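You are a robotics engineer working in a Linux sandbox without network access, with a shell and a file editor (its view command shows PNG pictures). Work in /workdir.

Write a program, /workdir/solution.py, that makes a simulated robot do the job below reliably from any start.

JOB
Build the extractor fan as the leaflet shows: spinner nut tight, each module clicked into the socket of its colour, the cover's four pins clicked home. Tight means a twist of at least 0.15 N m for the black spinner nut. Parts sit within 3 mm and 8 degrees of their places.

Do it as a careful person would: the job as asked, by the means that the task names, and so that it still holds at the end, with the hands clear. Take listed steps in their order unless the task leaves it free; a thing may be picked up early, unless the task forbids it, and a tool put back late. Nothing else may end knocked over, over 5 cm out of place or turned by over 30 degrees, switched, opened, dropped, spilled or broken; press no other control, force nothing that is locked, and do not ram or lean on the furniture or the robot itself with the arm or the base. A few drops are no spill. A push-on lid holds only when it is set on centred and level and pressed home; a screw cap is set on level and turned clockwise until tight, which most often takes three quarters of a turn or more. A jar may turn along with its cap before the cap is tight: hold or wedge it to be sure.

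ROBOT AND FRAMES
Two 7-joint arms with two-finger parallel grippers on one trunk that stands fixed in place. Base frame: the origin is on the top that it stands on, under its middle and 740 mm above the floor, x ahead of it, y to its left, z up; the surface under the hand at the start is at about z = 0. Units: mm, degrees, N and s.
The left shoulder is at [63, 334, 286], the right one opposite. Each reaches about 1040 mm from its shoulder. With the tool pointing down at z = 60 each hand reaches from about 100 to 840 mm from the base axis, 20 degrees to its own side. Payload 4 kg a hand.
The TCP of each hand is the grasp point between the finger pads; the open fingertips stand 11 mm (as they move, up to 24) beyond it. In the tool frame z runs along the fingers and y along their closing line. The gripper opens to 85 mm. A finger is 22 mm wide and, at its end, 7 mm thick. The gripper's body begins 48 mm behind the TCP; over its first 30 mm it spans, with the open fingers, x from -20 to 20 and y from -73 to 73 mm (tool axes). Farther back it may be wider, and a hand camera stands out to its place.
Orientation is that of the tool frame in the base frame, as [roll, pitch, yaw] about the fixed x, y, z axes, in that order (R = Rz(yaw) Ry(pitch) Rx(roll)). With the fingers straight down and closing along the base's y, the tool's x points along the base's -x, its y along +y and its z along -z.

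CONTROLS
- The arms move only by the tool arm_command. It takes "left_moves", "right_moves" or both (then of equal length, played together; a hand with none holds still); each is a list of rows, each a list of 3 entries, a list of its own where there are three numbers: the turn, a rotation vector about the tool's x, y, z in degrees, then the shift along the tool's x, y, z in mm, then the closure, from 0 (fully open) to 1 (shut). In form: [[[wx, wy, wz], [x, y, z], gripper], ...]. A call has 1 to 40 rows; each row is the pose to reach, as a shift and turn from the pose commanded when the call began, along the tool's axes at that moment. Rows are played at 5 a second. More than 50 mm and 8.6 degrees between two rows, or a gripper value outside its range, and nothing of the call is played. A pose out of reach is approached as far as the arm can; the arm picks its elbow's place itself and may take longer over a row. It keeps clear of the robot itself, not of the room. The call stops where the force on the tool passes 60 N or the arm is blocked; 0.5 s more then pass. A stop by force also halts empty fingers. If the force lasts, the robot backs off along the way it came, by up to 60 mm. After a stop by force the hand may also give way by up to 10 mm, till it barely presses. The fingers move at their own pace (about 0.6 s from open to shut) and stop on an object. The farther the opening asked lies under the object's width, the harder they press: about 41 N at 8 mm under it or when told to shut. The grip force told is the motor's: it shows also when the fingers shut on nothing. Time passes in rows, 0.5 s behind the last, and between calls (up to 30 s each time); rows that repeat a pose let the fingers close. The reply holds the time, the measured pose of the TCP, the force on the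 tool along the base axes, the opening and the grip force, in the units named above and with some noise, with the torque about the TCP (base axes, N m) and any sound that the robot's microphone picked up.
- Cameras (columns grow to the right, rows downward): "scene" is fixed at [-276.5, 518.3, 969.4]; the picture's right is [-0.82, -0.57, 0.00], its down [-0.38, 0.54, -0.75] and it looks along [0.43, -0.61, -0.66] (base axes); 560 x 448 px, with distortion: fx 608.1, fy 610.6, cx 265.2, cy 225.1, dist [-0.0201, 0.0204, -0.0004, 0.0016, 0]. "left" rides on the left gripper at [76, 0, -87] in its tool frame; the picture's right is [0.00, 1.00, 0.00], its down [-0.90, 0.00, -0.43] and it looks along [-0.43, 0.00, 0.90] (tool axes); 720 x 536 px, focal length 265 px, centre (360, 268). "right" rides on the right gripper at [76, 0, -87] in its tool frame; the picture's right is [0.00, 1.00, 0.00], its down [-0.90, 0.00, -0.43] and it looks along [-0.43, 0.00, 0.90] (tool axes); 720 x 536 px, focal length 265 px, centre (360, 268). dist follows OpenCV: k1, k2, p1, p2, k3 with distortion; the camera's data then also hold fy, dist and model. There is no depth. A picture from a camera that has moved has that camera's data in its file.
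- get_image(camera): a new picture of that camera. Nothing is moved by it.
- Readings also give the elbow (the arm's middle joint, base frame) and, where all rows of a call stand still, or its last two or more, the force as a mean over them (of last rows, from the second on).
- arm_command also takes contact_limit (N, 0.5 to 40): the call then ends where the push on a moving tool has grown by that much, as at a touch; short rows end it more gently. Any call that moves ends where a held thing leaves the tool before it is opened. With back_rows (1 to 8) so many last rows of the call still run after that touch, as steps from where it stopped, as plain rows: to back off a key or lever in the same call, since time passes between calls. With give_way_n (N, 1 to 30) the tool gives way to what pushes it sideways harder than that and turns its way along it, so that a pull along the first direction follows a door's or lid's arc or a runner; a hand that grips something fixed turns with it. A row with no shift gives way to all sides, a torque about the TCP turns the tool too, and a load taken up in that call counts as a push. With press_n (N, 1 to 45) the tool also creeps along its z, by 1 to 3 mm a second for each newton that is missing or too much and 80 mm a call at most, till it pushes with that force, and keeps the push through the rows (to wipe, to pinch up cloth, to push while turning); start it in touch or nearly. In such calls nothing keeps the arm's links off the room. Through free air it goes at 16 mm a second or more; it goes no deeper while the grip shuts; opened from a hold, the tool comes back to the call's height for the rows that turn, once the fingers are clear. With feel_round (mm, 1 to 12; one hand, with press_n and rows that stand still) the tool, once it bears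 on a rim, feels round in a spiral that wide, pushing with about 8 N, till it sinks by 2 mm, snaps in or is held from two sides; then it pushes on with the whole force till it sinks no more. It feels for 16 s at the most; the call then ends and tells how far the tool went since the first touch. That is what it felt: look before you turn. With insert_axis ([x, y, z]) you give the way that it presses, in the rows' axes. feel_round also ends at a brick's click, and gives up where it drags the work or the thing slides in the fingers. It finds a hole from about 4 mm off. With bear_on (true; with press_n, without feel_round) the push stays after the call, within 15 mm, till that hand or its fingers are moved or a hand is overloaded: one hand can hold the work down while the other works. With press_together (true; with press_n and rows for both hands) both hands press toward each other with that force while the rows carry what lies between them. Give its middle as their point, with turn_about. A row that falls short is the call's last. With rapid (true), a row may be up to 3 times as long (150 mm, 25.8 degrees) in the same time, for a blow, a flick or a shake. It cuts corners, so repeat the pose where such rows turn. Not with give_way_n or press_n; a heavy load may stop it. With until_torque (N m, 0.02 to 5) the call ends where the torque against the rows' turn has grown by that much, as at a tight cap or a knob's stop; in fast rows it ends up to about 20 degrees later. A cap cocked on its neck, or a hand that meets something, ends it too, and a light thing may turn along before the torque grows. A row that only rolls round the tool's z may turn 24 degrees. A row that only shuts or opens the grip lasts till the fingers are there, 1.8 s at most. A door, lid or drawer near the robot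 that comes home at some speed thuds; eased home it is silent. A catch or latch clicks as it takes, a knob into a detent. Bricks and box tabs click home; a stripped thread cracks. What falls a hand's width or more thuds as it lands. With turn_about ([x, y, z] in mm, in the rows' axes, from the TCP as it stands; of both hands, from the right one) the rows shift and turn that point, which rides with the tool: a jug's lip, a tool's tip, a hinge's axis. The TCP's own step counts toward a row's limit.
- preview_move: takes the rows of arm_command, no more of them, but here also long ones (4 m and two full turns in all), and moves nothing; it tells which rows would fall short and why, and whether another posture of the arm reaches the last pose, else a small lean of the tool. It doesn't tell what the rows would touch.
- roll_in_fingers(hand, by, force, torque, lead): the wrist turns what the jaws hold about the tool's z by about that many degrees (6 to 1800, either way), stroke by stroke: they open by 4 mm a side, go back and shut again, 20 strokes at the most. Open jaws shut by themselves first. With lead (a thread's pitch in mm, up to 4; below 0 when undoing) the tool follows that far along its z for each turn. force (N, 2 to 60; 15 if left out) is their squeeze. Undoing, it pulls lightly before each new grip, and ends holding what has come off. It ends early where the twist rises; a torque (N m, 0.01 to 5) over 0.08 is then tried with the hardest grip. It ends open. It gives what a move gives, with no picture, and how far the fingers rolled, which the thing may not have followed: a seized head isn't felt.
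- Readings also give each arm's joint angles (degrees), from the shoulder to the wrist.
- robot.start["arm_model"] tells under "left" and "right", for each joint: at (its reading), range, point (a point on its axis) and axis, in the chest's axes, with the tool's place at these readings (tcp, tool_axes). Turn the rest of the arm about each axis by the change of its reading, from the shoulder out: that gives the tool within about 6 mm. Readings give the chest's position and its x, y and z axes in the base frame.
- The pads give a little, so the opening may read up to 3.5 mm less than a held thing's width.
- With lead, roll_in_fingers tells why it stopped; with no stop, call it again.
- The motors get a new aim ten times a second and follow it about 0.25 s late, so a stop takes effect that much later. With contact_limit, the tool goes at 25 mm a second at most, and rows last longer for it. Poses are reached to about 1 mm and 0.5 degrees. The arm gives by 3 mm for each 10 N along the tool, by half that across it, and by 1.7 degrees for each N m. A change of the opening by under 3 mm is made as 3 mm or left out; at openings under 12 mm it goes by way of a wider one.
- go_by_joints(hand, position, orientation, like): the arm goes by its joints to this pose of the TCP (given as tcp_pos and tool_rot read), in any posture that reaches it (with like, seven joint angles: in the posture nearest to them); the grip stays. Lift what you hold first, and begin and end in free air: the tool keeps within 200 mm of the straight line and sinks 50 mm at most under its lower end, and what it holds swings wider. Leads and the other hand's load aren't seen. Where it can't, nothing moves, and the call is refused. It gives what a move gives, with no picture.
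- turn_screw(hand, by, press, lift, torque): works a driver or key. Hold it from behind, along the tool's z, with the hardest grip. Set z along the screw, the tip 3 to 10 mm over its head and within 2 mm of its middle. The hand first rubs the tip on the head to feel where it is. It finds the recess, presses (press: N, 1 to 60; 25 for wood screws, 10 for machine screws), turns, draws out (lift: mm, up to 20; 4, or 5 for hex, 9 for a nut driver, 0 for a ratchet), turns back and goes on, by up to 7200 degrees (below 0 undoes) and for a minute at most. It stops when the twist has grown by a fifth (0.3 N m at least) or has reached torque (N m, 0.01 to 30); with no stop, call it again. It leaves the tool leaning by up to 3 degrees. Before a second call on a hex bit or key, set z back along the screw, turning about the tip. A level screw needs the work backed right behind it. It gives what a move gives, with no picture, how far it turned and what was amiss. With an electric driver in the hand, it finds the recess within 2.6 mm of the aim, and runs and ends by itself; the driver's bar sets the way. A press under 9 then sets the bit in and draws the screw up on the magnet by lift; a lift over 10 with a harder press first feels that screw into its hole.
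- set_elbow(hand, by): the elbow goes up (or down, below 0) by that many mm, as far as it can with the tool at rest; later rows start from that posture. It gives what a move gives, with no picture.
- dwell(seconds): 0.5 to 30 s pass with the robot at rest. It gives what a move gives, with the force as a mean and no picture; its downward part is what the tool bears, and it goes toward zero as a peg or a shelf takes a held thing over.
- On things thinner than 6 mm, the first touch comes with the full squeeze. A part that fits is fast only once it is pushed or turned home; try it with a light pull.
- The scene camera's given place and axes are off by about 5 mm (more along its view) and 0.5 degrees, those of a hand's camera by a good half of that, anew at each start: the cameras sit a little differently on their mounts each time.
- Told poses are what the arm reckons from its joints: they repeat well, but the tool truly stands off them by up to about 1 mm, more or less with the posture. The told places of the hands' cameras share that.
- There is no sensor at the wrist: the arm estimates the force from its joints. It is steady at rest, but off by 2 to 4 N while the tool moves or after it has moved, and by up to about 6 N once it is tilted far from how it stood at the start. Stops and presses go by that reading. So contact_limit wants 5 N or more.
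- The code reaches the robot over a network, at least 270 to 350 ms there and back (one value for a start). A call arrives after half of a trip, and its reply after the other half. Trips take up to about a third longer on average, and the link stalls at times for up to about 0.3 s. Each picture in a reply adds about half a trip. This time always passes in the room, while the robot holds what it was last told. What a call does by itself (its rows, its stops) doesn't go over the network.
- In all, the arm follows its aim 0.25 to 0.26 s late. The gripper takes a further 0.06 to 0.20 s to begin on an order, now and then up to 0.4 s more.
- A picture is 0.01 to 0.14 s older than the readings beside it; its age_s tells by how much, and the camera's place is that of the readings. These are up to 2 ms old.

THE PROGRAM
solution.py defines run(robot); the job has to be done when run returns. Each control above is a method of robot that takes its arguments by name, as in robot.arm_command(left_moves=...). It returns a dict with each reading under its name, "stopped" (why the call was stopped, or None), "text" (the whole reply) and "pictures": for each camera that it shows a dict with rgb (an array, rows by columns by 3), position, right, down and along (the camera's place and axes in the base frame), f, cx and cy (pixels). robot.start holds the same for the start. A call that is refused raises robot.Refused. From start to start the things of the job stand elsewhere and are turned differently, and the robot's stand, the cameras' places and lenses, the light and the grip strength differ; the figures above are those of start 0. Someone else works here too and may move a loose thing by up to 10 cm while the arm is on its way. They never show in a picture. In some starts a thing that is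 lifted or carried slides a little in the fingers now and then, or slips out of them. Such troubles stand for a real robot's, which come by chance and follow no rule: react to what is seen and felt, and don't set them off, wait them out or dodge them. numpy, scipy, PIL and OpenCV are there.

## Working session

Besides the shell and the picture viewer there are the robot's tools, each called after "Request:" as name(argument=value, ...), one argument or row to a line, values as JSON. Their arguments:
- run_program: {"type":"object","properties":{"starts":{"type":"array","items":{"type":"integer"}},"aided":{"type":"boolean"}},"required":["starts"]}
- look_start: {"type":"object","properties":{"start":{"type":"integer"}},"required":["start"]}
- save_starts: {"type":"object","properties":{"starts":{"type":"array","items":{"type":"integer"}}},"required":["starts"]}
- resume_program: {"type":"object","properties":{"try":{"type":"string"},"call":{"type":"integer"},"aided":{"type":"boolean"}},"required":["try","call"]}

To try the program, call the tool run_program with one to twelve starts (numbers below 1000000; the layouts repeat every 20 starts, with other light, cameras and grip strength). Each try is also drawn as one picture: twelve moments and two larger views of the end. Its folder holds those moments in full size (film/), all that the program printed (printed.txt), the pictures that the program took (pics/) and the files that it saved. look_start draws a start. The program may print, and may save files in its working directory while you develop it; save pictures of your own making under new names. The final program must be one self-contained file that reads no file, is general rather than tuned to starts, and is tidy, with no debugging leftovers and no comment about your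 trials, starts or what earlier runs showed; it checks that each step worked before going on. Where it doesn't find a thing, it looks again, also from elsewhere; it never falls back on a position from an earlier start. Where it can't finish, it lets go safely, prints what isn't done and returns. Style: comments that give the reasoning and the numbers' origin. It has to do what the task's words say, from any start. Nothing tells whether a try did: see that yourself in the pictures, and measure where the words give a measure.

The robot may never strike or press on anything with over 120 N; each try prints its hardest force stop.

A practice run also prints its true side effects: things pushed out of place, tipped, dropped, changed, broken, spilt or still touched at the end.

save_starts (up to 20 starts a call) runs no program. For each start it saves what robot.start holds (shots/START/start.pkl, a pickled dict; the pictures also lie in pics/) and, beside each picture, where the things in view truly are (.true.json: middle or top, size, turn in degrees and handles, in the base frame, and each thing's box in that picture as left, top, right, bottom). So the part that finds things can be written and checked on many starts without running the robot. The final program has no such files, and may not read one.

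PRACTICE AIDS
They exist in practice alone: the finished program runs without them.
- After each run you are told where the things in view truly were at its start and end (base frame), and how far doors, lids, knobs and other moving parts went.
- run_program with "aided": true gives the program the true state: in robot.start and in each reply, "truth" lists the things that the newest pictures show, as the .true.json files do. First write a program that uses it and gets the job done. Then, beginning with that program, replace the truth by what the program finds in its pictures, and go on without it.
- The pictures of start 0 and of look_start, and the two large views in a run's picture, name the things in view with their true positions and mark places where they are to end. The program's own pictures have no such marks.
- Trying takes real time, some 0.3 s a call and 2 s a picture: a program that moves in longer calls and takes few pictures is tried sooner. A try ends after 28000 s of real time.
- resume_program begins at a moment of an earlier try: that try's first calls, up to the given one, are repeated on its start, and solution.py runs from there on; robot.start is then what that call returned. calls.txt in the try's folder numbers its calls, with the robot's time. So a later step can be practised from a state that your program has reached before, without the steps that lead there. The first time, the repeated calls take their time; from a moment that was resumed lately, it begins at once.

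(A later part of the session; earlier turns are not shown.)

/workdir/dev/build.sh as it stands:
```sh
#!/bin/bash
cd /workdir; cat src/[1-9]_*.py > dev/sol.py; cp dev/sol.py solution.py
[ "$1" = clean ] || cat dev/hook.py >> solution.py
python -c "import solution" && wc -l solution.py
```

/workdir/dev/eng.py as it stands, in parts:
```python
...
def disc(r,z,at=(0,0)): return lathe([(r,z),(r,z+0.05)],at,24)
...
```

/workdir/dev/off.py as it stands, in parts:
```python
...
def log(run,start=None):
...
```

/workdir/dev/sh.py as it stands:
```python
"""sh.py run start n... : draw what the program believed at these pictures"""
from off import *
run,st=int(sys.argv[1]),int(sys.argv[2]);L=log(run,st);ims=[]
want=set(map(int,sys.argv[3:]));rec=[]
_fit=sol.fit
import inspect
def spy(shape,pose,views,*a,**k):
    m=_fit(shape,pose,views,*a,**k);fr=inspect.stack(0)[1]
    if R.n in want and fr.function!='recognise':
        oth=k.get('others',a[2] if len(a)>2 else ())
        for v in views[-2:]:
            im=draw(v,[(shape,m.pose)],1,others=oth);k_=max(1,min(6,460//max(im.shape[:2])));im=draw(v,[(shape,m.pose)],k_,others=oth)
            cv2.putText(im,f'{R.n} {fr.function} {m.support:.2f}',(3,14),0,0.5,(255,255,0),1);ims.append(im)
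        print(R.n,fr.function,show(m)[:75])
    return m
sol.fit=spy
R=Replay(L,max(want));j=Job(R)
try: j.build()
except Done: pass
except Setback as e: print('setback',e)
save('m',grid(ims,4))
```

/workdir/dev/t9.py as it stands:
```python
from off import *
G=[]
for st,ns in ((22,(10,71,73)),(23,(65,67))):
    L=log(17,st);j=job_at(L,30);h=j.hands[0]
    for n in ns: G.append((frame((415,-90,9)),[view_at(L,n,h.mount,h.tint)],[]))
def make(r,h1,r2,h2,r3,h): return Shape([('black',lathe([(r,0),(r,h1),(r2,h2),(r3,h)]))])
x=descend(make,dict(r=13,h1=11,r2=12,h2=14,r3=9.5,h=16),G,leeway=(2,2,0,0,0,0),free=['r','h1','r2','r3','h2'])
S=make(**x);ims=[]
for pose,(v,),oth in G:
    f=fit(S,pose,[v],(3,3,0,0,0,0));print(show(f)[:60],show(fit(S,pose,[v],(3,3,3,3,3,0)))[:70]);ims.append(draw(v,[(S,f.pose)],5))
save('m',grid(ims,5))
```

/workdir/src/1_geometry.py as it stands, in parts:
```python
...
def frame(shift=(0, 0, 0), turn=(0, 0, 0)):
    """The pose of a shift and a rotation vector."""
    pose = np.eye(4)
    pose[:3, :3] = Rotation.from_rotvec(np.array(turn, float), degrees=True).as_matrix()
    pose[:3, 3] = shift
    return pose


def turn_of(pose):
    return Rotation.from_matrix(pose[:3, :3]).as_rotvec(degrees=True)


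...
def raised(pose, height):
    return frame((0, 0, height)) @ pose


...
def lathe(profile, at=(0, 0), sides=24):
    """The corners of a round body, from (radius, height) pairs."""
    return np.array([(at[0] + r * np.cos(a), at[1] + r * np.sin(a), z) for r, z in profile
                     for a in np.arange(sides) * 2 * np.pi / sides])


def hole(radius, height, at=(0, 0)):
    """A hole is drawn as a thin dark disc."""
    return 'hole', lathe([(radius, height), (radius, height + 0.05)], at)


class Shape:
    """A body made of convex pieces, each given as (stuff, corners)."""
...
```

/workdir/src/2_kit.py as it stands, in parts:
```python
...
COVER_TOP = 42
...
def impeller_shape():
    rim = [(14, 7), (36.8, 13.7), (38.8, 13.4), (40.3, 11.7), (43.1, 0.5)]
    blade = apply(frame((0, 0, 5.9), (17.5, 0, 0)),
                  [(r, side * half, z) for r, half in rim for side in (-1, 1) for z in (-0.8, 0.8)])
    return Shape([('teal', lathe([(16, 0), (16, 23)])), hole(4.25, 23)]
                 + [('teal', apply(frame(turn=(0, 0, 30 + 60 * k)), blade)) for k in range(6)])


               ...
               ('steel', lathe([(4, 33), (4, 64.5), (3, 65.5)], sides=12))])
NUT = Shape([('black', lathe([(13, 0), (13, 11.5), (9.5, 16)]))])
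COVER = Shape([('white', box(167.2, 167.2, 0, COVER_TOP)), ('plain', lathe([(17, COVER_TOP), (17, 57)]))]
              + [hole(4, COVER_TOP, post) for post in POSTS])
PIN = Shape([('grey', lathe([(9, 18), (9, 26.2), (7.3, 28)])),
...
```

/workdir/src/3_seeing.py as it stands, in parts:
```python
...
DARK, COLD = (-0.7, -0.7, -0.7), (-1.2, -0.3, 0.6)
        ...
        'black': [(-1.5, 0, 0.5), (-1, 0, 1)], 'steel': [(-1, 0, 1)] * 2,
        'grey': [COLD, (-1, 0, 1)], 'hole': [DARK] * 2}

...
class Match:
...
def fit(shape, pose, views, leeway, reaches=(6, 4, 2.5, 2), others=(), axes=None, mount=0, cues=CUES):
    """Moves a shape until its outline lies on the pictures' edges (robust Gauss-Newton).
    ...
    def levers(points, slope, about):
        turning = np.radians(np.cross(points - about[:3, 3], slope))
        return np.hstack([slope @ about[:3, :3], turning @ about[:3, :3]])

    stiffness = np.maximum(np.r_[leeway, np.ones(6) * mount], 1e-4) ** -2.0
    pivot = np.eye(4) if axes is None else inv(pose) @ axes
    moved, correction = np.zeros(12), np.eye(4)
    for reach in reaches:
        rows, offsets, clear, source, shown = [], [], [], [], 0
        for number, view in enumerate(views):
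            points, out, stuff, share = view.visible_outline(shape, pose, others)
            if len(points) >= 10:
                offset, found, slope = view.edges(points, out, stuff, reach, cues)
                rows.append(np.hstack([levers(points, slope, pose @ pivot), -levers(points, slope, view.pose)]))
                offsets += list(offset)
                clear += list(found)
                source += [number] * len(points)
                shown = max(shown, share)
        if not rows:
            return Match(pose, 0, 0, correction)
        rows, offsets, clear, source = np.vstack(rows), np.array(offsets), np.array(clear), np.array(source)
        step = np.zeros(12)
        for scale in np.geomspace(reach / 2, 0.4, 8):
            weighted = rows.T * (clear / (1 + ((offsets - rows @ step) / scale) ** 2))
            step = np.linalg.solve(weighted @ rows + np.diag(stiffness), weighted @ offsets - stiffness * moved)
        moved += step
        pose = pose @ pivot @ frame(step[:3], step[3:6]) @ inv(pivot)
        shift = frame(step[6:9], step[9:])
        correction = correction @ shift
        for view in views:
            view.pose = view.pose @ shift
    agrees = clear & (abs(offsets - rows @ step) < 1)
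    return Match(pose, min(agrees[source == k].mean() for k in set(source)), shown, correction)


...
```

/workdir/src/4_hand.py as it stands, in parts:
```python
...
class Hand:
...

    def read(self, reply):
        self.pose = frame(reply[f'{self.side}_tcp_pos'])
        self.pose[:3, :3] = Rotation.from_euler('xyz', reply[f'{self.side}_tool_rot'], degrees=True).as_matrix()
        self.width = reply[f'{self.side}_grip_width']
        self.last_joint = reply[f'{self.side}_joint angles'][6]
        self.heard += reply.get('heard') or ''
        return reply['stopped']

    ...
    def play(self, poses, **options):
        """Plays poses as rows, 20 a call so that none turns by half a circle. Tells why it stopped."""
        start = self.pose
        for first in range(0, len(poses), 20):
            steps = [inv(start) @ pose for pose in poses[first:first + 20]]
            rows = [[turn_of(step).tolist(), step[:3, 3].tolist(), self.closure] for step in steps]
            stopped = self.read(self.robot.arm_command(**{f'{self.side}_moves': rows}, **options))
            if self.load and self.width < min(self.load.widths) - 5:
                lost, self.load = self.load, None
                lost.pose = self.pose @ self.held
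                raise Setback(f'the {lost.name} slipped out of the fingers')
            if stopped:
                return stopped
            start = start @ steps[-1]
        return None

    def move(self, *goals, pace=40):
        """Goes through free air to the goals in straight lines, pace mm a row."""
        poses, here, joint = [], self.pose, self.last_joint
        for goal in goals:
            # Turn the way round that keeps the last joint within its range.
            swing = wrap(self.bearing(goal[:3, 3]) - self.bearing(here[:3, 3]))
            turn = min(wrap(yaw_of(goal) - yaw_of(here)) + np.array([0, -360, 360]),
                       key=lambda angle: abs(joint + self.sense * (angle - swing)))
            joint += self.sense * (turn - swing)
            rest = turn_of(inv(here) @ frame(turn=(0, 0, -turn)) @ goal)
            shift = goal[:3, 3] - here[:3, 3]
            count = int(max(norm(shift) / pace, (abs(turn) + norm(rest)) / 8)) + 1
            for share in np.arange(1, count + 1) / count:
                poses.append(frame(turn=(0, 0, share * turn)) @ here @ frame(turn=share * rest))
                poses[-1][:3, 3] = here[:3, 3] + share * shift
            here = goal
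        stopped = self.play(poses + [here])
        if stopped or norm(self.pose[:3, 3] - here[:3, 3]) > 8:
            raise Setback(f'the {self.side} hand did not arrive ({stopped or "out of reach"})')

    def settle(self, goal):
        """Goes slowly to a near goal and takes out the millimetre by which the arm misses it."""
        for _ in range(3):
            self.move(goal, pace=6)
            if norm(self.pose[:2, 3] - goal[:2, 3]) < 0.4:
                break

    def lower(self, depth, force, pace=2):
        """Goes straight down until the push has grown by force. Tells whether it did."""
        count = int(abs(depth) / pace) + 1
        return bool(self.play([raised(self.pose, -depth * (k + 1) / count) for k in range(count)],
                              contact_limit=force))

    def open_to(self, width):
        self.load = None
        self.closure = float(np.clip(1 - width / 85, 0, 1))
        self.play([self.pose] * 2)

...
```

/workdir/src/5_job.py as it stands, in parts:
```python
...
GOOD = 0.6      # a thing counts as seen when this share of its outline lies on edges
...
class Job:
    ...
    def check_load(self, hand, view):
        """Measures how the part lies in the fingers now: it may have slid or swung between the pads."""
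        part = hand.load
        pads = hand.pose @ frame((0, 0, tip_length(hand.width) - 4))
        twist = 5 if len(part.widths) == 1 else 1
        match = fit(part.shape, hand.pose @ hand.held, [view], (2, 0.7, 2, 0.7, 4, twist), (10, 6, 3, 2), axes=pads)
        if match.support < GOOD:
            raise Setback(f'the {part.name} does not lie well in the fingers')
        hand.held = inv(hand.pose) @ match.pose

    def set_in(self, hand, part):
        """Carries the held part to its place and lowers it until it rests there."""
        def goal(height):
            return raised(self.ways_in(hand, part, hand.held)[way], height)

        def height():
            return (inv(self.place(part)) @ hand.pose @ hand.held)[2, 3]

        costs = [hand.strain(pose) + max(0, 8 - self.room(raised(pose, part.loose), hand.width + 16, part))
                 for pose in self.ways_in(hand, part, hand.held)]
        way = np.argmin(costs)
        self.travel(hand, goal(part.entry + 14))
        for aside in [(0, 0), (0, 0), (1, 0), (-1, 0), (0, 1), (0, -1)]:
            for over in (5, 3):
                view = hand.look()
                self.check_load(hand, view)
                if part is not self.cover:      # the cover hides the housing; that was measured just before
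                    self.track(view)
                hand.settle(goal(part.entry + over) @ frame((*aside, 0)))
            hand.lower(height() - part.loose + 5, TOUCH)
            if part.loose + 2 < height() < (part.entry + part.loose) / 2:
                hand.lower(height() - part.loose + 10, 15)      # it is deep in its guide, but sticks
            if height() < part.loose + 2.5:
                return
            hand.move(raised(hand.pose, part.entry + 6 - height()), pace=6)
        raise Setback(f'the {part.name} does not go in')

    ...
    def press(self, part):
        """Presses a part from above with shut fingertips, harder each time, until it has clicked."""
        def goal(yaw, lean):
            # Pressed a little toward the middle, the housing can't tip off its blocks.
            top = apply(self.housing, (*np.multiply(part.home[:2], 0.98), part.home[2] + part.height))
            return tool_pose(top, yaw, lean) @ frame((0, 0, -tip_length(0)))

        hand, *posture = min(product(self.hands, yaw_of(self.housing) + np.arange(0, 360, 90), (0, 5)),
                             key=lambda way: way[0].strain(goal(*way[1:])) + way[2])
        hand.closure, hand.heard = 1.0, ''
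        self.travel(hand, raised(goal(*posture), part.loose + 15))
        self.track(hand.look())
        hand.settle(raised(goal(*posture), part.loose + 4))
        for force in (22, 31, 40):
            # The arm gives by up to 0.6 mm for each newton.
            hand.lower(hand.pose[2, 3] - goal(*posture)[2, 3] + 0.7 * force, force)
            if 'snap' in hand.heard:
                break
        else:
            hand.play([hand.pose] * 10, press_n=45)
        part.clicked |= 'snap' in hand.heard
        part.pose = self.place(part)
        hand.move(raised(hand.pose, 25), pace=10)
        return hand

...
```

View /workdir/v/m.png

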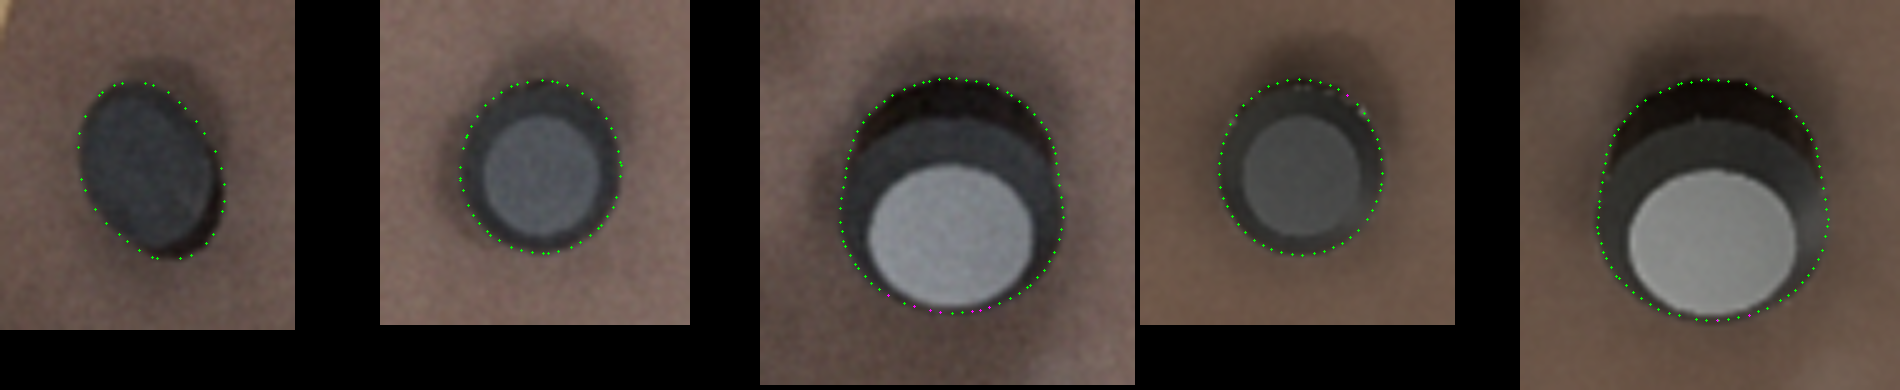

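```bash
cd /workdir; python - <<'EOF'
p='src/1_geometry.py';s=open(p).read()
s=s.replace('''def hole(radius, height, at=(0, 0)):
    """A hole is drawn as a thin dark disc."""
    return 'hole', lathe([(radius, height), (radius, height + 0.05)], at)''','''def disc(radius, height, at=(0, 0)):
    """A thin disc, to stand for a hole or for the sheen on a flat top."""
    return lathe([(radius, height), (radius, height + 0.05)], at)''')
open(p,'w').write(s)
p='src/2_kit.py';s=open(p).read()
s=s.replace("hole(4.25, 23)]","('hole', disc(4.25, 23))]").replace("[hole(4, COVER_TOP, post) for","[('hole', disc(4, COVER_TOP, post)) for")
s=s.replace("NUT = Shape([('black', lathe([(13, 0), (13, 11.5), (9.5, 16)]))])","NUT = Shape([('black', lathe([(13, 0), (13, 11), (9, 16)])), ('sheen', disc(9, 16))])")
open(p,'w').write(s)
p='src/3_seeing.py';s=open(p).read()
s=s.replace("'hole': [DARK] * 2}","'hole': [DARK] * 2, 'sheen': [(0.7, 0.7, 0.7)] * 2}")
s=s.replace("rows, offsets, clear, source, shown = [], [], [], [], 0","rows, offsets, clear, needed, source, shown = [], [], [], [], [], 0")
s=s.replace("                clear += list(found)\n","                clear += list(found)\n                needed += list(stuff != 'sheen')    # a sheen depends on the light\n")
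s=s.replace("""    return Match(pose, min(agrees[source == k].mean() for k in set(source)), shown, correction)""",
"""    support = min(agrees[source == k].sum() / max((agrees | needed)[source == k].sum(), 1) for k in set(source))
    return Match(pose, support, shown, correction)""")
open(p,'w').write(s)

p='src/4_hand.py';s=open(p).read()
s=s.replace('''    def read(self, reply):
''','''    def read(self, reply, aim=None):
        """Takes in a reply; aim is the pose that the call commanded, if that is known."""
''')
s=s.replace('''        self.width = reply[''','''        # Rows count from the commanded pose, round which the true one scatters by 0.3 mm. So a known
        # aim is only drawn a little toward the reading, unless a touch has set the two apart.
        miss = np.eye(4) if aim is None else inv(self.pose) @ aim
        keep = 0.7 if norm(miss[:3, 3]) < 1.5 else 0
        self.aim = self.pose @ frame(keep * miss[:3, 3], keep * turn_of(miss))
        self.width = reply[''')
a=s.index("        start = self.pose\n");b=s.index("            if self.load and")
s=s[:a]+'''        for first in range(0, len(poses), 20):
            batch = poses[first:first + 20]
            steps = [inv(self.aim) @ pose for pose in batch]
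            rows = [[turn_of(step).tolist(), step[:3, 3].tolist(), self.closure] for step in steps]
            stopped = self.read(self.robot.arm_command(**{f'{self.side}_moves': rows}, **options), batch[-1])
'''+s[b:]
s=s.replace("            start = start @ steps[-1]\n","")
s=s.replace("poses, here, joint = [], self.pose, self.last_joint","poses, here, joint = [], self.aim, self.last_joint")
a=s.index("    def settle(");b=s.index("    def lower(")
s=s[:a]+s[b:]
s=s.replace("raised(self.pose, -depth","raised(self.aim, -depth").replace("self.play([self.pose] * 2)","self.play([self.aim] * 2)")
s=s.replace('''    def lower(''','''    def rise(self, height, pace=10):
        self.move(raised(self.aim, height), pace=pace)

    def lower(''')
open(p,'w').write(s)

import re
p='src/5_job.py';s=open(p).read()
s=re.sub(r"hand\.settle\((.*)\)\n",r"hand.move(\1, pace=6)\n",s)
s=re.sub(r"hand\.move\(raised\(hand\.pose, (.*?)\), pace=10\)",r"hand.rise(\1)",s)
s=re.sub(r"hand\.move\(raised\(hand\.pose, (.*)\), pace=6\)",r"hand.rise(\1, pace=6)",s)
s=s.replace("hand.play([hand.pose] * 10","hand.play([hand.aim] * 10")
s=s.replace('''        match = fit(part.shape, hand.pose @ hand.held, [view], (2, 0.7, 2, 0.7, 4, twist), (10, 6, 3, 2), axes=pads)
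        if match.support < GOOD:''','''        near, far = (fit(part.shape, hand.pose @ hand.held, [view], (2, 0.7, 2, 0.7, 4, twist), reaches, axes=pads)
                     for reaches in ((3, 2), (12, 8, 5, 3, 2)))
        match = far if far.support > near.support + 0.1 else near
        if match.support < GOOD:''')
s=s.replace('''            for over in (5, 3):
''','''            for over in (6, 3):
''')
open(p,'w').write(s)
EOF
grep -n "rise(\|pace=6" src/5_job.py; dev/build.sh; cd dev; sed -i "s/^def make.*/def make(r,h1,r3,h,r4): return Shape([('black',lathe([(r,0),(r,h1),(r3,h)])),('sheen',disc(r4,h))])/; s/^x=descend.*/x=descend(make,dict(r=13,h1=11,r3=9,h=16,r4=9),G,leeway=(2,2,0,0,0,0),free=['r','h1','r4'])/" t9.py; python t9.py
```

```text
231:        hand.move(raised(grip, hover - 8), pace=6)
240:        hand.rise(22, pace=6)
275:                hand.move(goal(part.entry + over) @ frame((*aside, 0)), pace=6)
281:            hand.rise(part.entry + 6 - height(), pace=6)
288:        hand.rise(part.height - part.grip + 22)
323:        hand.move(raised(goal(*posture), part.loose + 4), pace=6)
333:        hand.rise(25)
349:        hand.move(grip(post), pace=6)
360:        hand.rise(45)
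375:            hand.move(grip(), pace=6)
380:        hand.rise(45)
1079 solution.py
setback the fingers met something over the motor
start 0.293
1 0.267 {'r': 13, 'h1': 12, 'r3': 9, 'h': 16, 'r4': 9}
0.5 0.267 {'r': 13, 'h1': 12, 'r3': 9, 'h': 16, 'r4': 9}
0.25 0.244 {'r': 13, 'h1': 12, 'r3': 9, 'h': 16, 'r4': 9.25}
sup 1.00 shown 1.00 at [414.6 -89.7   9. ] yaw 0.0 tilt 0.0  sup 1.00 shown 1.00 at [415.4 -89.8   7.3] yaw 0.0 tilt 1.0 mount [ 0.
sup 1.00 shown 1.00 at [414.6 -89.9   9. ] yaw 0.0 tilt 0.0  sup 1.00 shown 1.00 at [414.5 -89.6   7.4] yaw 0.0 tilt 0.5 mount [-0.
sup 0.97 shown 1.00 at [414.5 -90.    9. ] yaw 0.0 tilt 0.0  sup 0.94 shown 1.00 at [414.  -89.3   7.7] yaw -0.0 tilt 0.8 mount [-0
sup 0.98 shown 1.00 at [415.  -90.5   9. ] yaw -0.0 tilt 0.0 sup 0.97 shown 1.00 at [415.1 -90.6   8.7] yaw -0.0 tilt 0.9 mount [-0
sup 0.96 shown 1.00 at [414.9 -90.    9. ] yaw -0.0 tilt 0.0 sup 0.97 shown 1.00 at [414.6 -89.6   8.4] yaw -0.0 tilt 0.5 mount [-0
```

```bash
cd /workdir; sed -i "s/(13, 11), (9, 16)\])), ('sheen', disc(9, 16))/(13, 11.5), (9, 16)])), ('sheen', disc(9, 16))/" src/2_kit.py; dev/build.sh
cat > dev/pr.sh <<'EOF'
#!/bin/bash
# pr.sh run start [from-call [lines]]
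f=/workdir/runs/$(printf %03d $1)_start$2/printed.txt
awk -v n=${3:-0} '/^#/{k=substr($1,2)+0} k>=n' $f | sed 's/ q\[[^]]*\]//; s/move<travel<//; s/<fit_part//; s/stopped in row [0-9]* ([a-z]* hand): //' | cut -c1-${W:-150} | head -${4:-200}
EOF
chmod +x dev/pr.sh
```

```text
1079 solution.py
```

Request:
run_program(
  starts=[22,23],
)

```text
start 22: the program ran to its end; ended at 149 s after 72 calls; force stops 0; side effects: fan spinner is still touched; picture: runs/018_start22/film.png
truly, at the start (base frame, mm): fan motor middle [415.0, -10.0, 42.0], turned -90.0 degrees; fan impeller middle [227.0, 60.0, 21.0], turned -90.0 degrees; louvred fan cover middle [331.0, -420.0, 38.0], turned -90.0 degrees; black spinner nut middle [415.0, -90.0, 17.0], turned -90.0 degrees; blue timer module middle [195.0, -28.0, 22.0], turned -90.0 degrees; green humidity module middle [195.0, -84.0, 22.0], turned -90.0 degrees; orange terminal module middle [245.0, -28.0, 22.0], turned -90.0 degrees; red fuse module middle [245.0, -84.0, 22.0], turned -90.0 degrees; grey push pin middle [201.0, -355.0, 25.0], turned -90.0 degrees; grey push pin middle [201.0, -400.0, 25.0], turned -90.0 degrees; grey push pin middle [201.0, -445.0, 25.0], turned -90.0 degrees; grey push pin middle [201.0, -490.0, 25.0], turned -90.0 degrees; extractor fan leaflet middle [574.0, -193.0, 133.0], turned -89.0 degrees; yellow t-shirt middle [492.0, -659.0, 39.0], its own corners (two of the hem, then the upper outer ends) [[489.0, -740.0, 6.0], [470.0, -664.0, 5.0], [590.0, -640.0, 5.0], [421.0, -721.0, 7.0]], the middle of its top edge [543.0, -565.0, 6.0], 17% lying open; shallow washing basket middle [502.0, -667.0, 43.0], turned -89.0 degrees; folded green t-shirt middle [456.0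, 265.0, 40.0], turned -89.0 degrees
truly, at the end (base frame, mm): fan motor middle [265.0, -210.0, 46.0], turned -90.0 degrees; fan impeller middle [265.0, -210.0, 58.0], turned -90.0 degrees; louvred fan cover middle [331.0, -420.0, 38.0], turned -90.0 degrees; black spinner nut middle [266.0, -210.0, 95.0], turned -124.0 degrees; blue timer module middle [195.0, -28.0, 22.0], turned -90.0 degrees; green humidity module middle [195.0, -84.0, 22.0], turned -90.0 degrees; orange terminal module middle [245.0, -28.0, 22.0], turned -90.0 degrees; red fuse module middle [245.0, -84.0, 22.0], turned -90.0 degrees; grey push pin middle [201.0, -355.0, 25.0], turned -90.0 degrees; grey push pin middle [201.0, -400.0, 25.0], turned -90.0 degrees; grey push pin middle [201.0, -445.0, 25.0], turned -90.0 degrees; grey push pin middle [201.0, -490.0, 25.0], turned -90.0 degrees; fan housing middle [265.0, -210.0, 49.0], turned -90.0 degrees; brown work board middle [315.0, -210.0, 25.0], turned -90.0 degrees; folded green t-shirt middle [456.0, 265.0, 40.0], turned -89.0 degrees; folded blue t-shirt middle [454.0, 257.0, 19.0], turned -91.0 degrees
2, 0.1] q[33, 5, 30, 107, -2, 69, 4]  
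#61 131.5 r move<travel<look_at [378.9, -112.9, 150.3] y-146 w85.1 F[-1.8, -1.9, 0.2] q[167, -37, 114, 113, 40, 58, -38]  
   recognised nut n62 at [415.5 -90.3   9. ] yaw 3.3 tilt 0
#63 134.6 r move<travel<take [415.3, -89.3, 64.0] y-117 w42.3 F[-1.4, -1.1, -0.3] q[174, -52, 119, 110, 58, 56, -20]  
   fit take NUT n64 sup 0.97 shown 0.88 at [415.3 -90.3   8.6] yaw 3.0 tilt 0.0 moved [-0.2 -0.1 -0.4]
   fit take NUT n64 sup 0.97 shown 0.87 at [415.3 -90.3   8.6] yaw 3.2 tilt 0.0 moved [-0.  0. -0.]
#65 136.7 r move<take<fit_part [414.9, -90.6, 55.1] y-117 w42.3 F[-0.5, -0.6, 2.4] q[174, -53, 120, 111, 59, 54, -21]  
#66 138.8 r lower<take<fit_part [414.9, -90.6, 34.5] y-117 w42.3 F[-0.7, 0.0, 2.1] q[175, -55, 122, 111, 62, 52, -23] 7 
#67 140.2 r open_to<take<fit_part [415.6, -90.0, 35.4] y-117 w25.5 F[-0.7, -1.2, 3.5] q[175, -55, 122, 111, 62, 52, -23]  
#68 142.1 r move<rise<take [415.3, -90.6, 56.8] y-117 w25.5 F[-0.8, -1.2, -1.3] q[174, -53, 119, 110, 59, 55, -21]  
#69 146.1 r move<travel<set_in [265.4, -210.6, 119.9] y-150 w25.5 F[-1.1, -0.6, 1.0] q[149, -25, 107, 140, 39, 39, -42]  
   fit <genexpr> NUT n70 sup 0.80 shown 0.79 at [ 265.  -211.2   92. ] yaw -28.6 tilt 3.3 moved [ 0.2 -0.4 -1.1]
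   fit <genexpr> NUT n70 sup 0.84 shown 0.81 at [ 264.8 -211.4   91.7] yaw -29.1 tilt 5.5 moved [-0.  -0.6 -1.4]
   fit track HOUSING n70 sup 0.95 shown 0.88 at [ 265.7 -210.4   53. ] yaw 0.0 tilt 0.1 moved [ 1.1 -0.2 -0.1]
#71 148.3 r move<set_in<fit_part [265.2, -211.0, 113.4] y-151 w25.5 F[-1.2, -0.4, 0.9] q[150, -22, 110, 144, 42, 33, -46]  
   fit <genexpr> NUT n72 sup 0.60 shown 0.82 at [ 267.1 -210.3   85.8] yaw -29.8 tilt 1.0 moved [0.8 0.7 0.3]
   fit <genexpr> NUT n72 sup 0.60 shown 0.80 at [ 267.9 -209.9   86.8] yaw -31.2 tilt 0.5 moved [1.6 1.1 1.3]
Traceback (most recent call last):
  File "solution.py", line 1075, in run
    try: _run(r)
         ~~~~^^^
  File "solution.py", line 1037, in run
    job.build()
    ~~~~~~~~~^^
  File "solution.py", line 1031, in build
    self.fit_part(part)
    ~~~~~~~~~~~~~^^^^^^
  File "solution.py", line 1011, in fit_part
    self.set_in(hand, part)
    ~~~~~~~~~~~^^^^^^^^^^^^
  File "solution.py", line 889, in set_in
    self.check_load(hand, view)
    ~~~~~~~~~~~~~~~^^^^^^^^^^^^
  File "solution.py", line 871, in check_load
    raise Setback(f'the {part.name} does not lie well in the fingers')
<run_path>.Setback: the nut does not lie well in the fingers

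real 174 cpu 7

start 23: the program ran to its end; ended at 76 s after 32 calls; force stops 0; side effects: none; picture: runs/018_start23/film.png
truly, at the start (base frame, mm): fan motor middle [415.0, -10.0, 42.0], turned -90.0 degrees; fan impeller middle [227.0, 60.0, 21.0], turned -90.0 degrees; louvred fan cover middle [331.0, -420.0, 38.0], turned -90.0 degrees; black spinner nut middle [415.0, -90.0, 17.0], turned -90.0 degrees; blue timer module middle [195.0, -28.0, 22.0], turned -90.0 degrees; green humidity module middle [195.0, -84.0, 22.0], turned -90.0 degrees; orange terminal module middle [245.0, -28.0, 22.0], turned -90.0 degrees; red fuse module middle [245.0, -84.0, 22.0], turned -90.0 degrees; grey push pin middle [201.0, -355.0, 25.0], turned -90.0 degrees; grey push pin middle [201.0, -400.0, 25.0], turned -90.0 degrees; grey push pin middle [201.0, -445.0, 25.0], turned -90.0 degrees; extractor fan leaflet middle [579.0, -131.0, 133.0], turned -88.0 degrees; yellow t-shirt middle [414.0, -656.0, 39.0], its own corners (two of the hem, then the upper outer ends) [[410.0, -737.0, 6.0], [391.0, -661.0, 5.0], [512.0, -639.0, 5.0], [341.0, -717.0, 7.0]], the middle of its top edge [466.0, -563.0, 6.0], 17% lying open; shallow washing basket middle [424.0, -665.0, 43.0], turned -90.0 degrees; fan housing middle [265.0, -210.0, 49.0], turned -90.0 degrees; brown work board middle [315.0, -210.0, 25.0], turned -90.0 degrees
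truly, at the end (base frame, mm): fan motor middle [413.0, -12.0, 42.0], turned -89.0 degrees; fan impeller middle [227.0, 60.0, 21.0], turned -90.0 degrees; louvred fan cover middle [331.0, -420.0, 38.0], turned -90.0 degrees; black spinner nut middle [415.0, -90.0, 17.0], turned -90.0 degrees; blue timer module middle [195.0, -28.0, 22.0], turned -90.0 degrees; green humidity module middle [195.0, -84.0, 22.0], turned -90.0 degrees; orange terminal module middle [245.0, -28.0, 22.0], turned -90.0 degrees; red fuse module middle [245.0, -84.0, 22.0], turned -90.0 degrees; grey push pin middle [201.0, -355.0, 25.0], turned -90.0 degrees; grey push pin middle [201.0, -400.0, 25.0], turned -90.0 degrees; grey push pin middle [201.0, -445.0, 25.0], turned -90.0 degrees; grey push pin middle [201.0, -490.0, 25.0], turned -90.0 degrees; extractor fan leaflet middle [579.0, -131.0, 133.0], turned -88.0 degrees; yellow t-shirt middle [414.0, -656.0, 39.0], its own corners (two of the hem, then the upper outer ends) [[410.0, -737.0, 6.0], [391.0, -661.0, 5.0], [512.0, -639.0, 5.0], [341.0, -717.0, 7.0]], the middle of its top edge [466.0, -563.0, 6.0], 17% lying open; shallow washing basket middle [424.0, -665.0, 43.0], turned -90.0 degrees; fan housing middle [265.0, -210.0, 49.0], turned -90.0 degrees
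over n22 at [ 330.3 -419.3    9.5] yaw 0.1 tilt 0
   recognised pin 1 n22 at [ 200.5 -399.8   11.8] yaw -0.7 tilt 0
   recognised pin 2 n22 at [ 200.6 -444.6   11.8] yaw -3.0 tilt 0
   recognised pin 3 n22 at [ 200.4 -354.8   11.8] yaw -1.0 tilt 0
   recognised pin 4 n22 at [ 201.  -489.5   11.8] yaw -0.6 tilt 0
#23 58.4 l move<travel<look_at [384.6, 18.2, 199.9] y136 w85.1 F[-0.8, 0.1, 0.5] q[46, 25, 3, 95, -1, 60, 1]  
   recognised motor n24 at [415.2 -10.7  10. ] yaw -0.6 tilt 0
#25 61.4 l move<travel<take [415.1, -9.7, 114.4] y120 w23.9 F[0.0, -0.8, 1.6] q[43, 37, -1, 93, 1, 51, 16]  
   fit take MOTOR n26 sup 0.81 shown 1.00 at [415.1 -10.3   9.9] yaw -0.8 tilt 0.0 moved [-0.1  0.4 -0.1]
   fit take MOTOR n26 sup 0.83 shown 1.00 at [415.  -10.2   9.9] yaw -0.5 tilt 0.0 moved [-0.   0.1 -0. ]
#27 63.6 l move<take<fit_part [415.2, -9.9, 105.6] y120 w23.9 F[0.5, 0.4, 1.9] q[43, 37, -2, 94, 1, 49, 16]  
#28 66.3 l lower<take<fit_part [415.1, -10.1, 70.6] y120 w23.9 F[-0.2, -0.3, 2.3] q[43, 41, -2, 95, 1, 44, 16] 7 
#29 68.1 l open_to<take<fit_part [415.1, -10.2, 70.6] y120 w8.0 F[0.0, -0.6, 1.8] q[43, 40, -2, 95, 2, 44, 16]  
#30 70.0 l move<rise<take [415.6, -10.1, 92.9] y120 w8.0 F[-0.7, -1.0, -3.9] q[42, 38, -2, 94, 1, 47, 16]  
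#31 73.7 r move<travel<make_way [389.9, -619.7, 279.9] y139 w85.1 F[-1.4, -1.6, -0.1] q[3, 31, 71, 90, -30, 81, 30]  
#32 75.4 l move<travel<set_in [414.9, -9.9, 174.4] y120 w0.0 F[-0.4, 0.6, -0.4] q[42, 32, -2, 89, 1, 59, 16]  stopped in row 4 (left hand): the held thing left the tool; the commanded pose is now the measured one
k (most recent call last):
  File "solution.py", line 1075, in run
    try: _run(r)
         ~~~~^^^
  File "solution.py", line 1037, in run
    job.build()
    ~~~~~~~~~^^
  File "solution.py", line 1031, in build
    self.fit_part(part)
    ~~~~~~~~~~~~~^^^^^^
  File "solution.py", line 1011, in fit_part
    self.set_in(hand, part)
    ~~~~~~~~~~~^^^^^^^^^^^^
  File "solution.py", line 885, in set_in
    self.travel(hand, goal(part.entry + 14))
    ~~~~~~~~~~~^^^^^^^^^^^^^^^^^^^^^^^^^^^^^
  File "solution.py", line 692, in travel
    hand.move(up, over, goal, pace=25 if hand.load else 45)
    ~~~~~~~~~^^^^^^^^^^^^^^^^^^^^^^^^^^^^^^^^^^^^^^^^^^^^^^
  File "solution.py", line 578, in move
    stopped = self.play(poses + [here])
  File "solution.py", line 557, in play
    raise Setback(f'the {lost.name} slipped out of the fingers')
<run_path>.Setback: the motor slipped out of the fingers

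real 78 cpu 4
```

```bash
cd /workdir/dev; python - <<'EOF'
from off import *
L=log(18,22)
for n,(k,kw,r) in enumerate(L):
    if k=='start' or 'right_moves' in kw: print(n,len(kw.get('right_moves',[])),r['right_tcp_pos'],[round(x) for x in r['right_joint angles']],r['right_elbow'])
L=log(18,23)
print(L[32][1]['left_moves'][:5]);print(L[32][2]['text'][-400:], L[32][2].get('heard'))
print(L[0][2]['arm_model']['right'])
EOF
python sh.py 18 22 70 72
```

```text
0 0 [421.6, -552.9, 383.1] [-6, 16, 37, 76, -10, 91, -138] [181.9, -348.7, 688.0]
12 20 [350.9, -397.6, 269.6] [0, 1, 14, 113, 0, 66, -14] [69.0, -336.0, 707.1]
13 20 [283.2, -250.1, 163.7] [15, 4, -5, 134, 1, 42, 95] [88.0, -328.1, 706.1]
15 17 [270.3, -206.6, 171.5] [32, 22, 2, 114, 0, 69, 1] [195.0, -252.9, 677.0]
17 17 [238.8, -173.9, 163.5] [46, 3, 5, 134, 0, 42, -94] [82.0, -315.2, 706.0]
19 9 [238.0, -391.1, 262.4] [41, -23, 40, 128, 16, 70, -28] [-55.1, -441.1, 675.1]
29 10 [390.2, -620.6, 278.9] [96, -30, 117, 89, 27, 78, -23] [98.0, -532.1, 653.1]
61 15 [378.9, -112.9, 150.3] [167, -37, 114, 113, 40, 58, -38] [307.1, -372.0, 624.1]
63 8 [415.3, -89.3, 64.0] [174, -52, 119, 110, 58, 56, -20] [388.9, -350.0, 547.0]
65 3 [414.9, -90.6, 55.1] [174, -53, 120, 111, 59, 54, -21] [392.9, -347.9, 542.8]
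66 6 [414.9, -90.6, 34.5] [175, -55, 122, 111, 62, 52, -23] [402.2, -342.9, 531.0]
67 2 [415.6, -90.0, 35.4] [175, -55, 122, 111, 62, 52, -23] [402.0, -345.0, 531.0]
68 5 [415.3, -90.6, 56.8] [174, -53, 119, 110, 59, 55, -21] [394.2, -352.1, 542.1]
69 15 [265.4, -210.6, 119.9] [149, -25, 107, 140, 39, 39, -42] [212.0, -406.1, 671.1]
71 3 [265.2, -211.0, 113.4] [150, -22, 110, 144, 42, 33, -46] [198.0, -393.1, 678.2]
[[[-6.623405584958532e-10, 3.982332069308969e-10, -0.0010978180317940572], [0.03735477091873918, -0.08193750532950617, -23.15673460028586], 1.0], [[-1.324673485656109e-09, 7.964791040791845e-10, -0.002195636063590054], [0.07470954183744993, -0.16387501065901233, -46.31346920057172], 1.0], [[-1.9869987813591907e-09, 1.1947376913717537e-09, -0.0032934540953833322], [0.11206431275613227, -0.2458125159885185, -69.47020380085758], 1.0], [[-2.649316445483521e-09, 1.5930089687354954e-09, -0.004391272127178884], [0.14941908367487144, -0.32775002131802466, -92.62693840114343], 1.0], [[-0.005190531466327961, 0.004693949492178701, -0.06653347361553023], [9.170139725969676, 20.562480279856004, -92.6269384023602], 1.0]]
width: 85.1
right_finger_force: 0.0
right_joint angles: [3.1, 31.0, 71.4, 89.8, -29.6, 80.5, 29.6]
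right_elbow: [282.0, -327.9, 643.1]
left joints allow a turn about the tool's z of: [210.0, -240.0]
chest position: [0.1, -0.1, 285.9]
chest axes: [[1.0, 0.0, 0.0], [0.0, 1.0, 0.0], [0.0, 0.0, 1.0]]
stopped in row 4 (left hand): the held thing left the tool; the commanded pose is now the measured one None
{'at': [20.07, 20.39, 55.37, 83.29, -16.73, 84.97, -144.94], 'range': [[-175.0, 175.0], [-126.0, 126.0], [-175.0, 175.0], [2.0, 145.0], [-175.0, 175.0], [-117.0, 117.0], [-175.0, 175.0]], 'point': [[60.0, -330.0, -128.3], [61.8, -335.0, 0.0], [132.9, -315.9, 197.2], [205.1, -285.7, 392.6], [378.4, -399.8, 372.6], [464.9, -460.3, 363.4], [465.1, -460.2, 195.9]], 'axis': [[0.0, 0.0, 1.0], [-0.3431, 0.9393, 0.0], [-0.3272, -0.1195, -0.9374], [0.5295, 0.7984, -0.2867], [-0.8155, 0.5721, 0.0871], [0.5743, 0.8186, 0.0002], [-0.0005, 0.0002, 1.0]], 'slides': [False, False, False, False, False, False, False], 'tcp': [465.2, -460.2, 53.9], 'tool_axes': [[-1.0, -0.0002, -0.0005], [-0.0002, 1.0, -0.0002], [0.0005, -0.0002, -1.0]]}
motor: fitted
impeller: fitted
70 <genexpr> sup 0.80 shown 0.79 at [ 265.  -211.2   92. ] yaw -28.6 tilt 3.3 mount [-0.
70 <genexpr> sup 0.84 shown 0.81 at [ 264.8 -211.4   91.7] yaw -29.1 tilt 5.5 mount [-0.
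70 track sup 0.95 shown 0.88 at [ 265.7 -210.4   53. ] yaw 0.0 tilt 0.1 mount [-0.  
72 <genexpr> sup 0.60 shown 0.82 at [ 267.1 -210.3   85.8] yaw -29.8 tilt 1.0 mount [0. 
72 <genexpr> sup 0.60 shown 0.80 at [ 267.9 -209.9   86.8] yaw -31.2 tilt 0.5 mount [0. 
setback the nut does not lie well in the fingers
```

View /workdir/runs/018_start22/film.png

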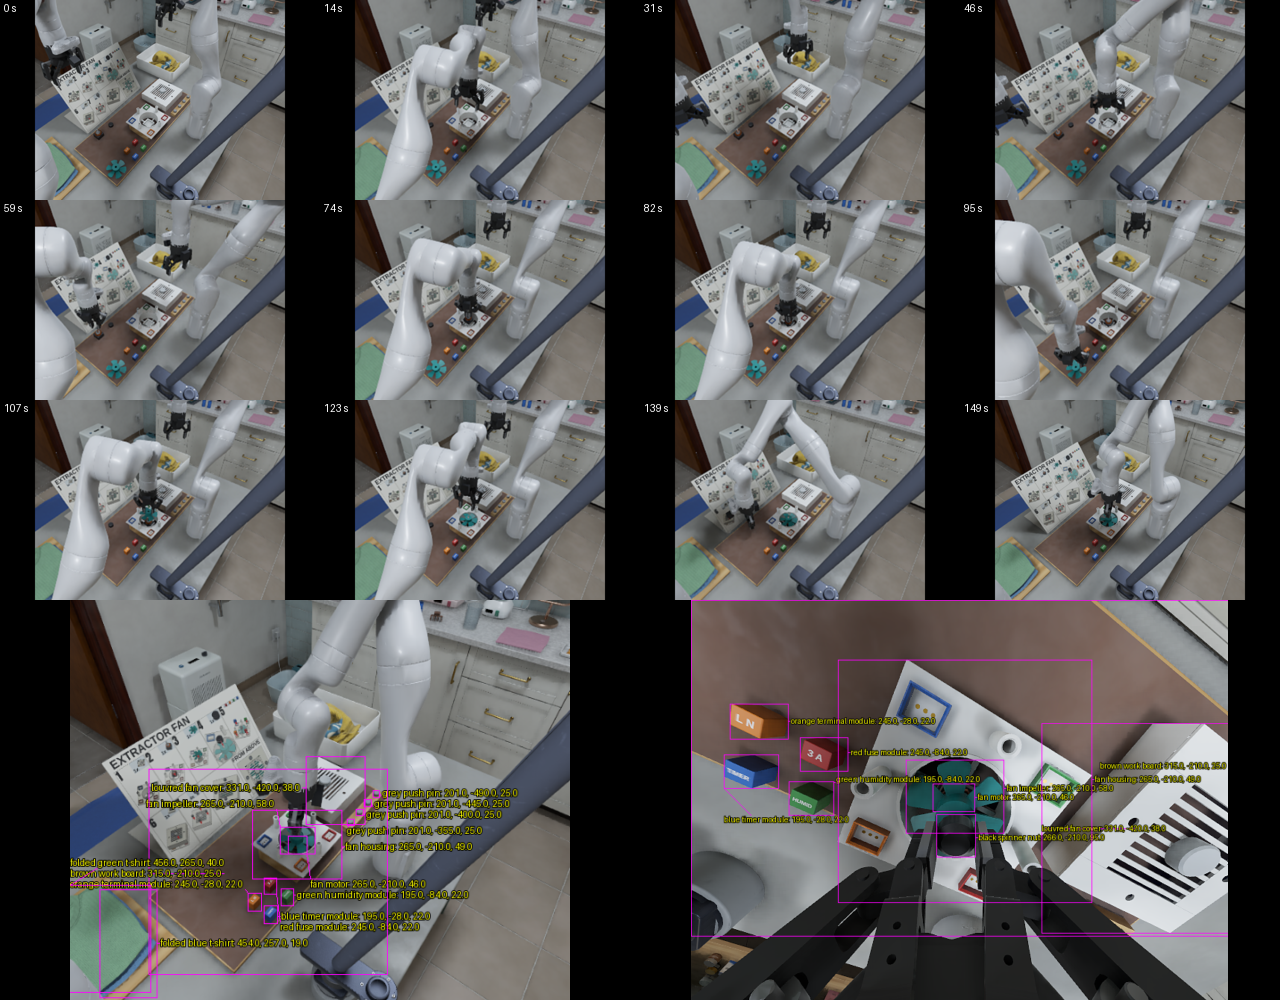

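View /workdir/v/m.png

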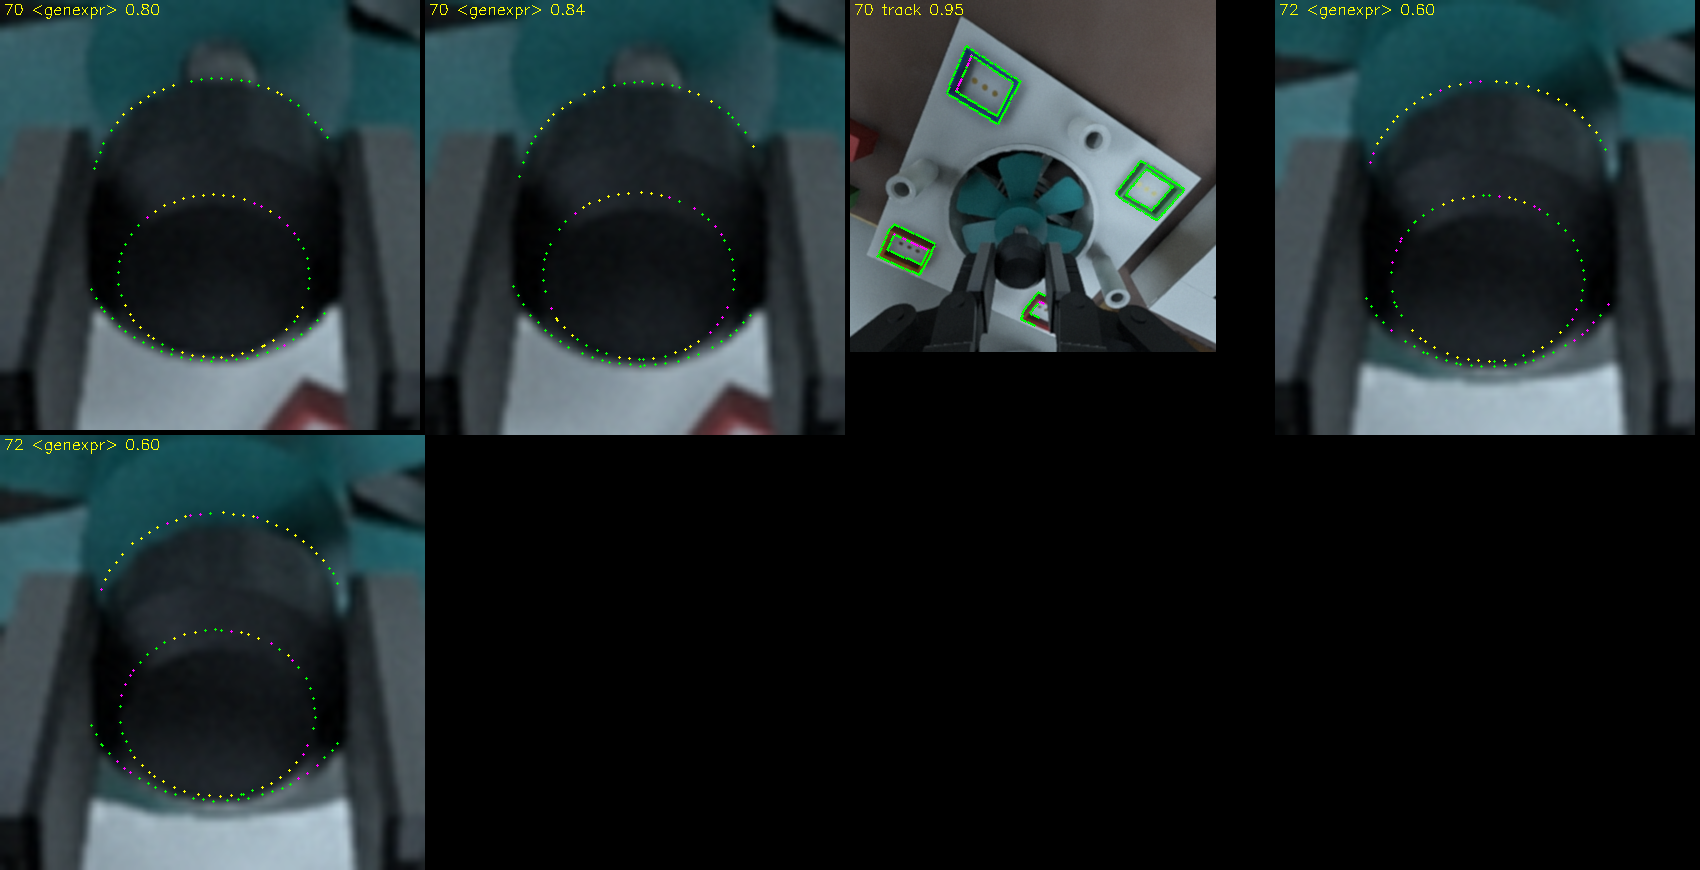

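```bash
cd /workdir; cat > solution.py <<'EOF'
import numpy as np
from scipy.spatial.transform import Rotation as R
def run(robot):
    def sh(t,r): print(t,r['time_s'],r['right_tcp_pos'],r['right_tool_rot'],[round(x) for x in r['right_joint angles']],r['right_elbow'],r['stopped'],r['text'].split('\n')[-1][:150]);return r
    def go(r,to):
        M=R.from_euler('xyz',r['right_tool_rot'],degrees=True).as_matrix();d=M.T@(np.array(to)-r['right_tcp_pos']);n=int(np.linalg.norm(d)/45)+1
        return sh('go',robot.arm_command(right_moves=[[[0,0,0],(d*(k+1)/n).tolist(),0] for k in range(n)]))
    r=sh('start',robot.start)
    r=sh('elbow',robot.set_elbow(hand='right',by=200))
    r=go(r,(390,-620,280))
    r=sh('elbow',robot.set_elbow(hand='right',by=200))
    r=go(r,(240,-174,200));r=go(r,(238,-391,262));r=go(r,(390,-620,280))
    r=sh('elbow',robot.set_elbow(hand='right',by=200))
    r=go(r,(240,-174,200));r=go(r,(238,-391,262));r=go(r,(390,-620,280))
    try: r=sh('joints',robot.go_by_joints(hand='right',position=r['right_tcp_pos'],orientation=r['right_tool_rot'],like=[-41,20,0,90,0,70,0]))
    except robot.Refused as e: print('refused',e)
    r=go(r,(240,-174,200));r=go(r,(238,-391,262))
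    try: r=sh('joints',robot.go_by_joints(hand='right',position=r['right_tcp_pos'],orientation=r['right_tool_rot'],like=[-18,0,0,90,0,70,0]))
    except robot.Refused as e: print('refused',e)
EOF
```

```text
(no output)
```

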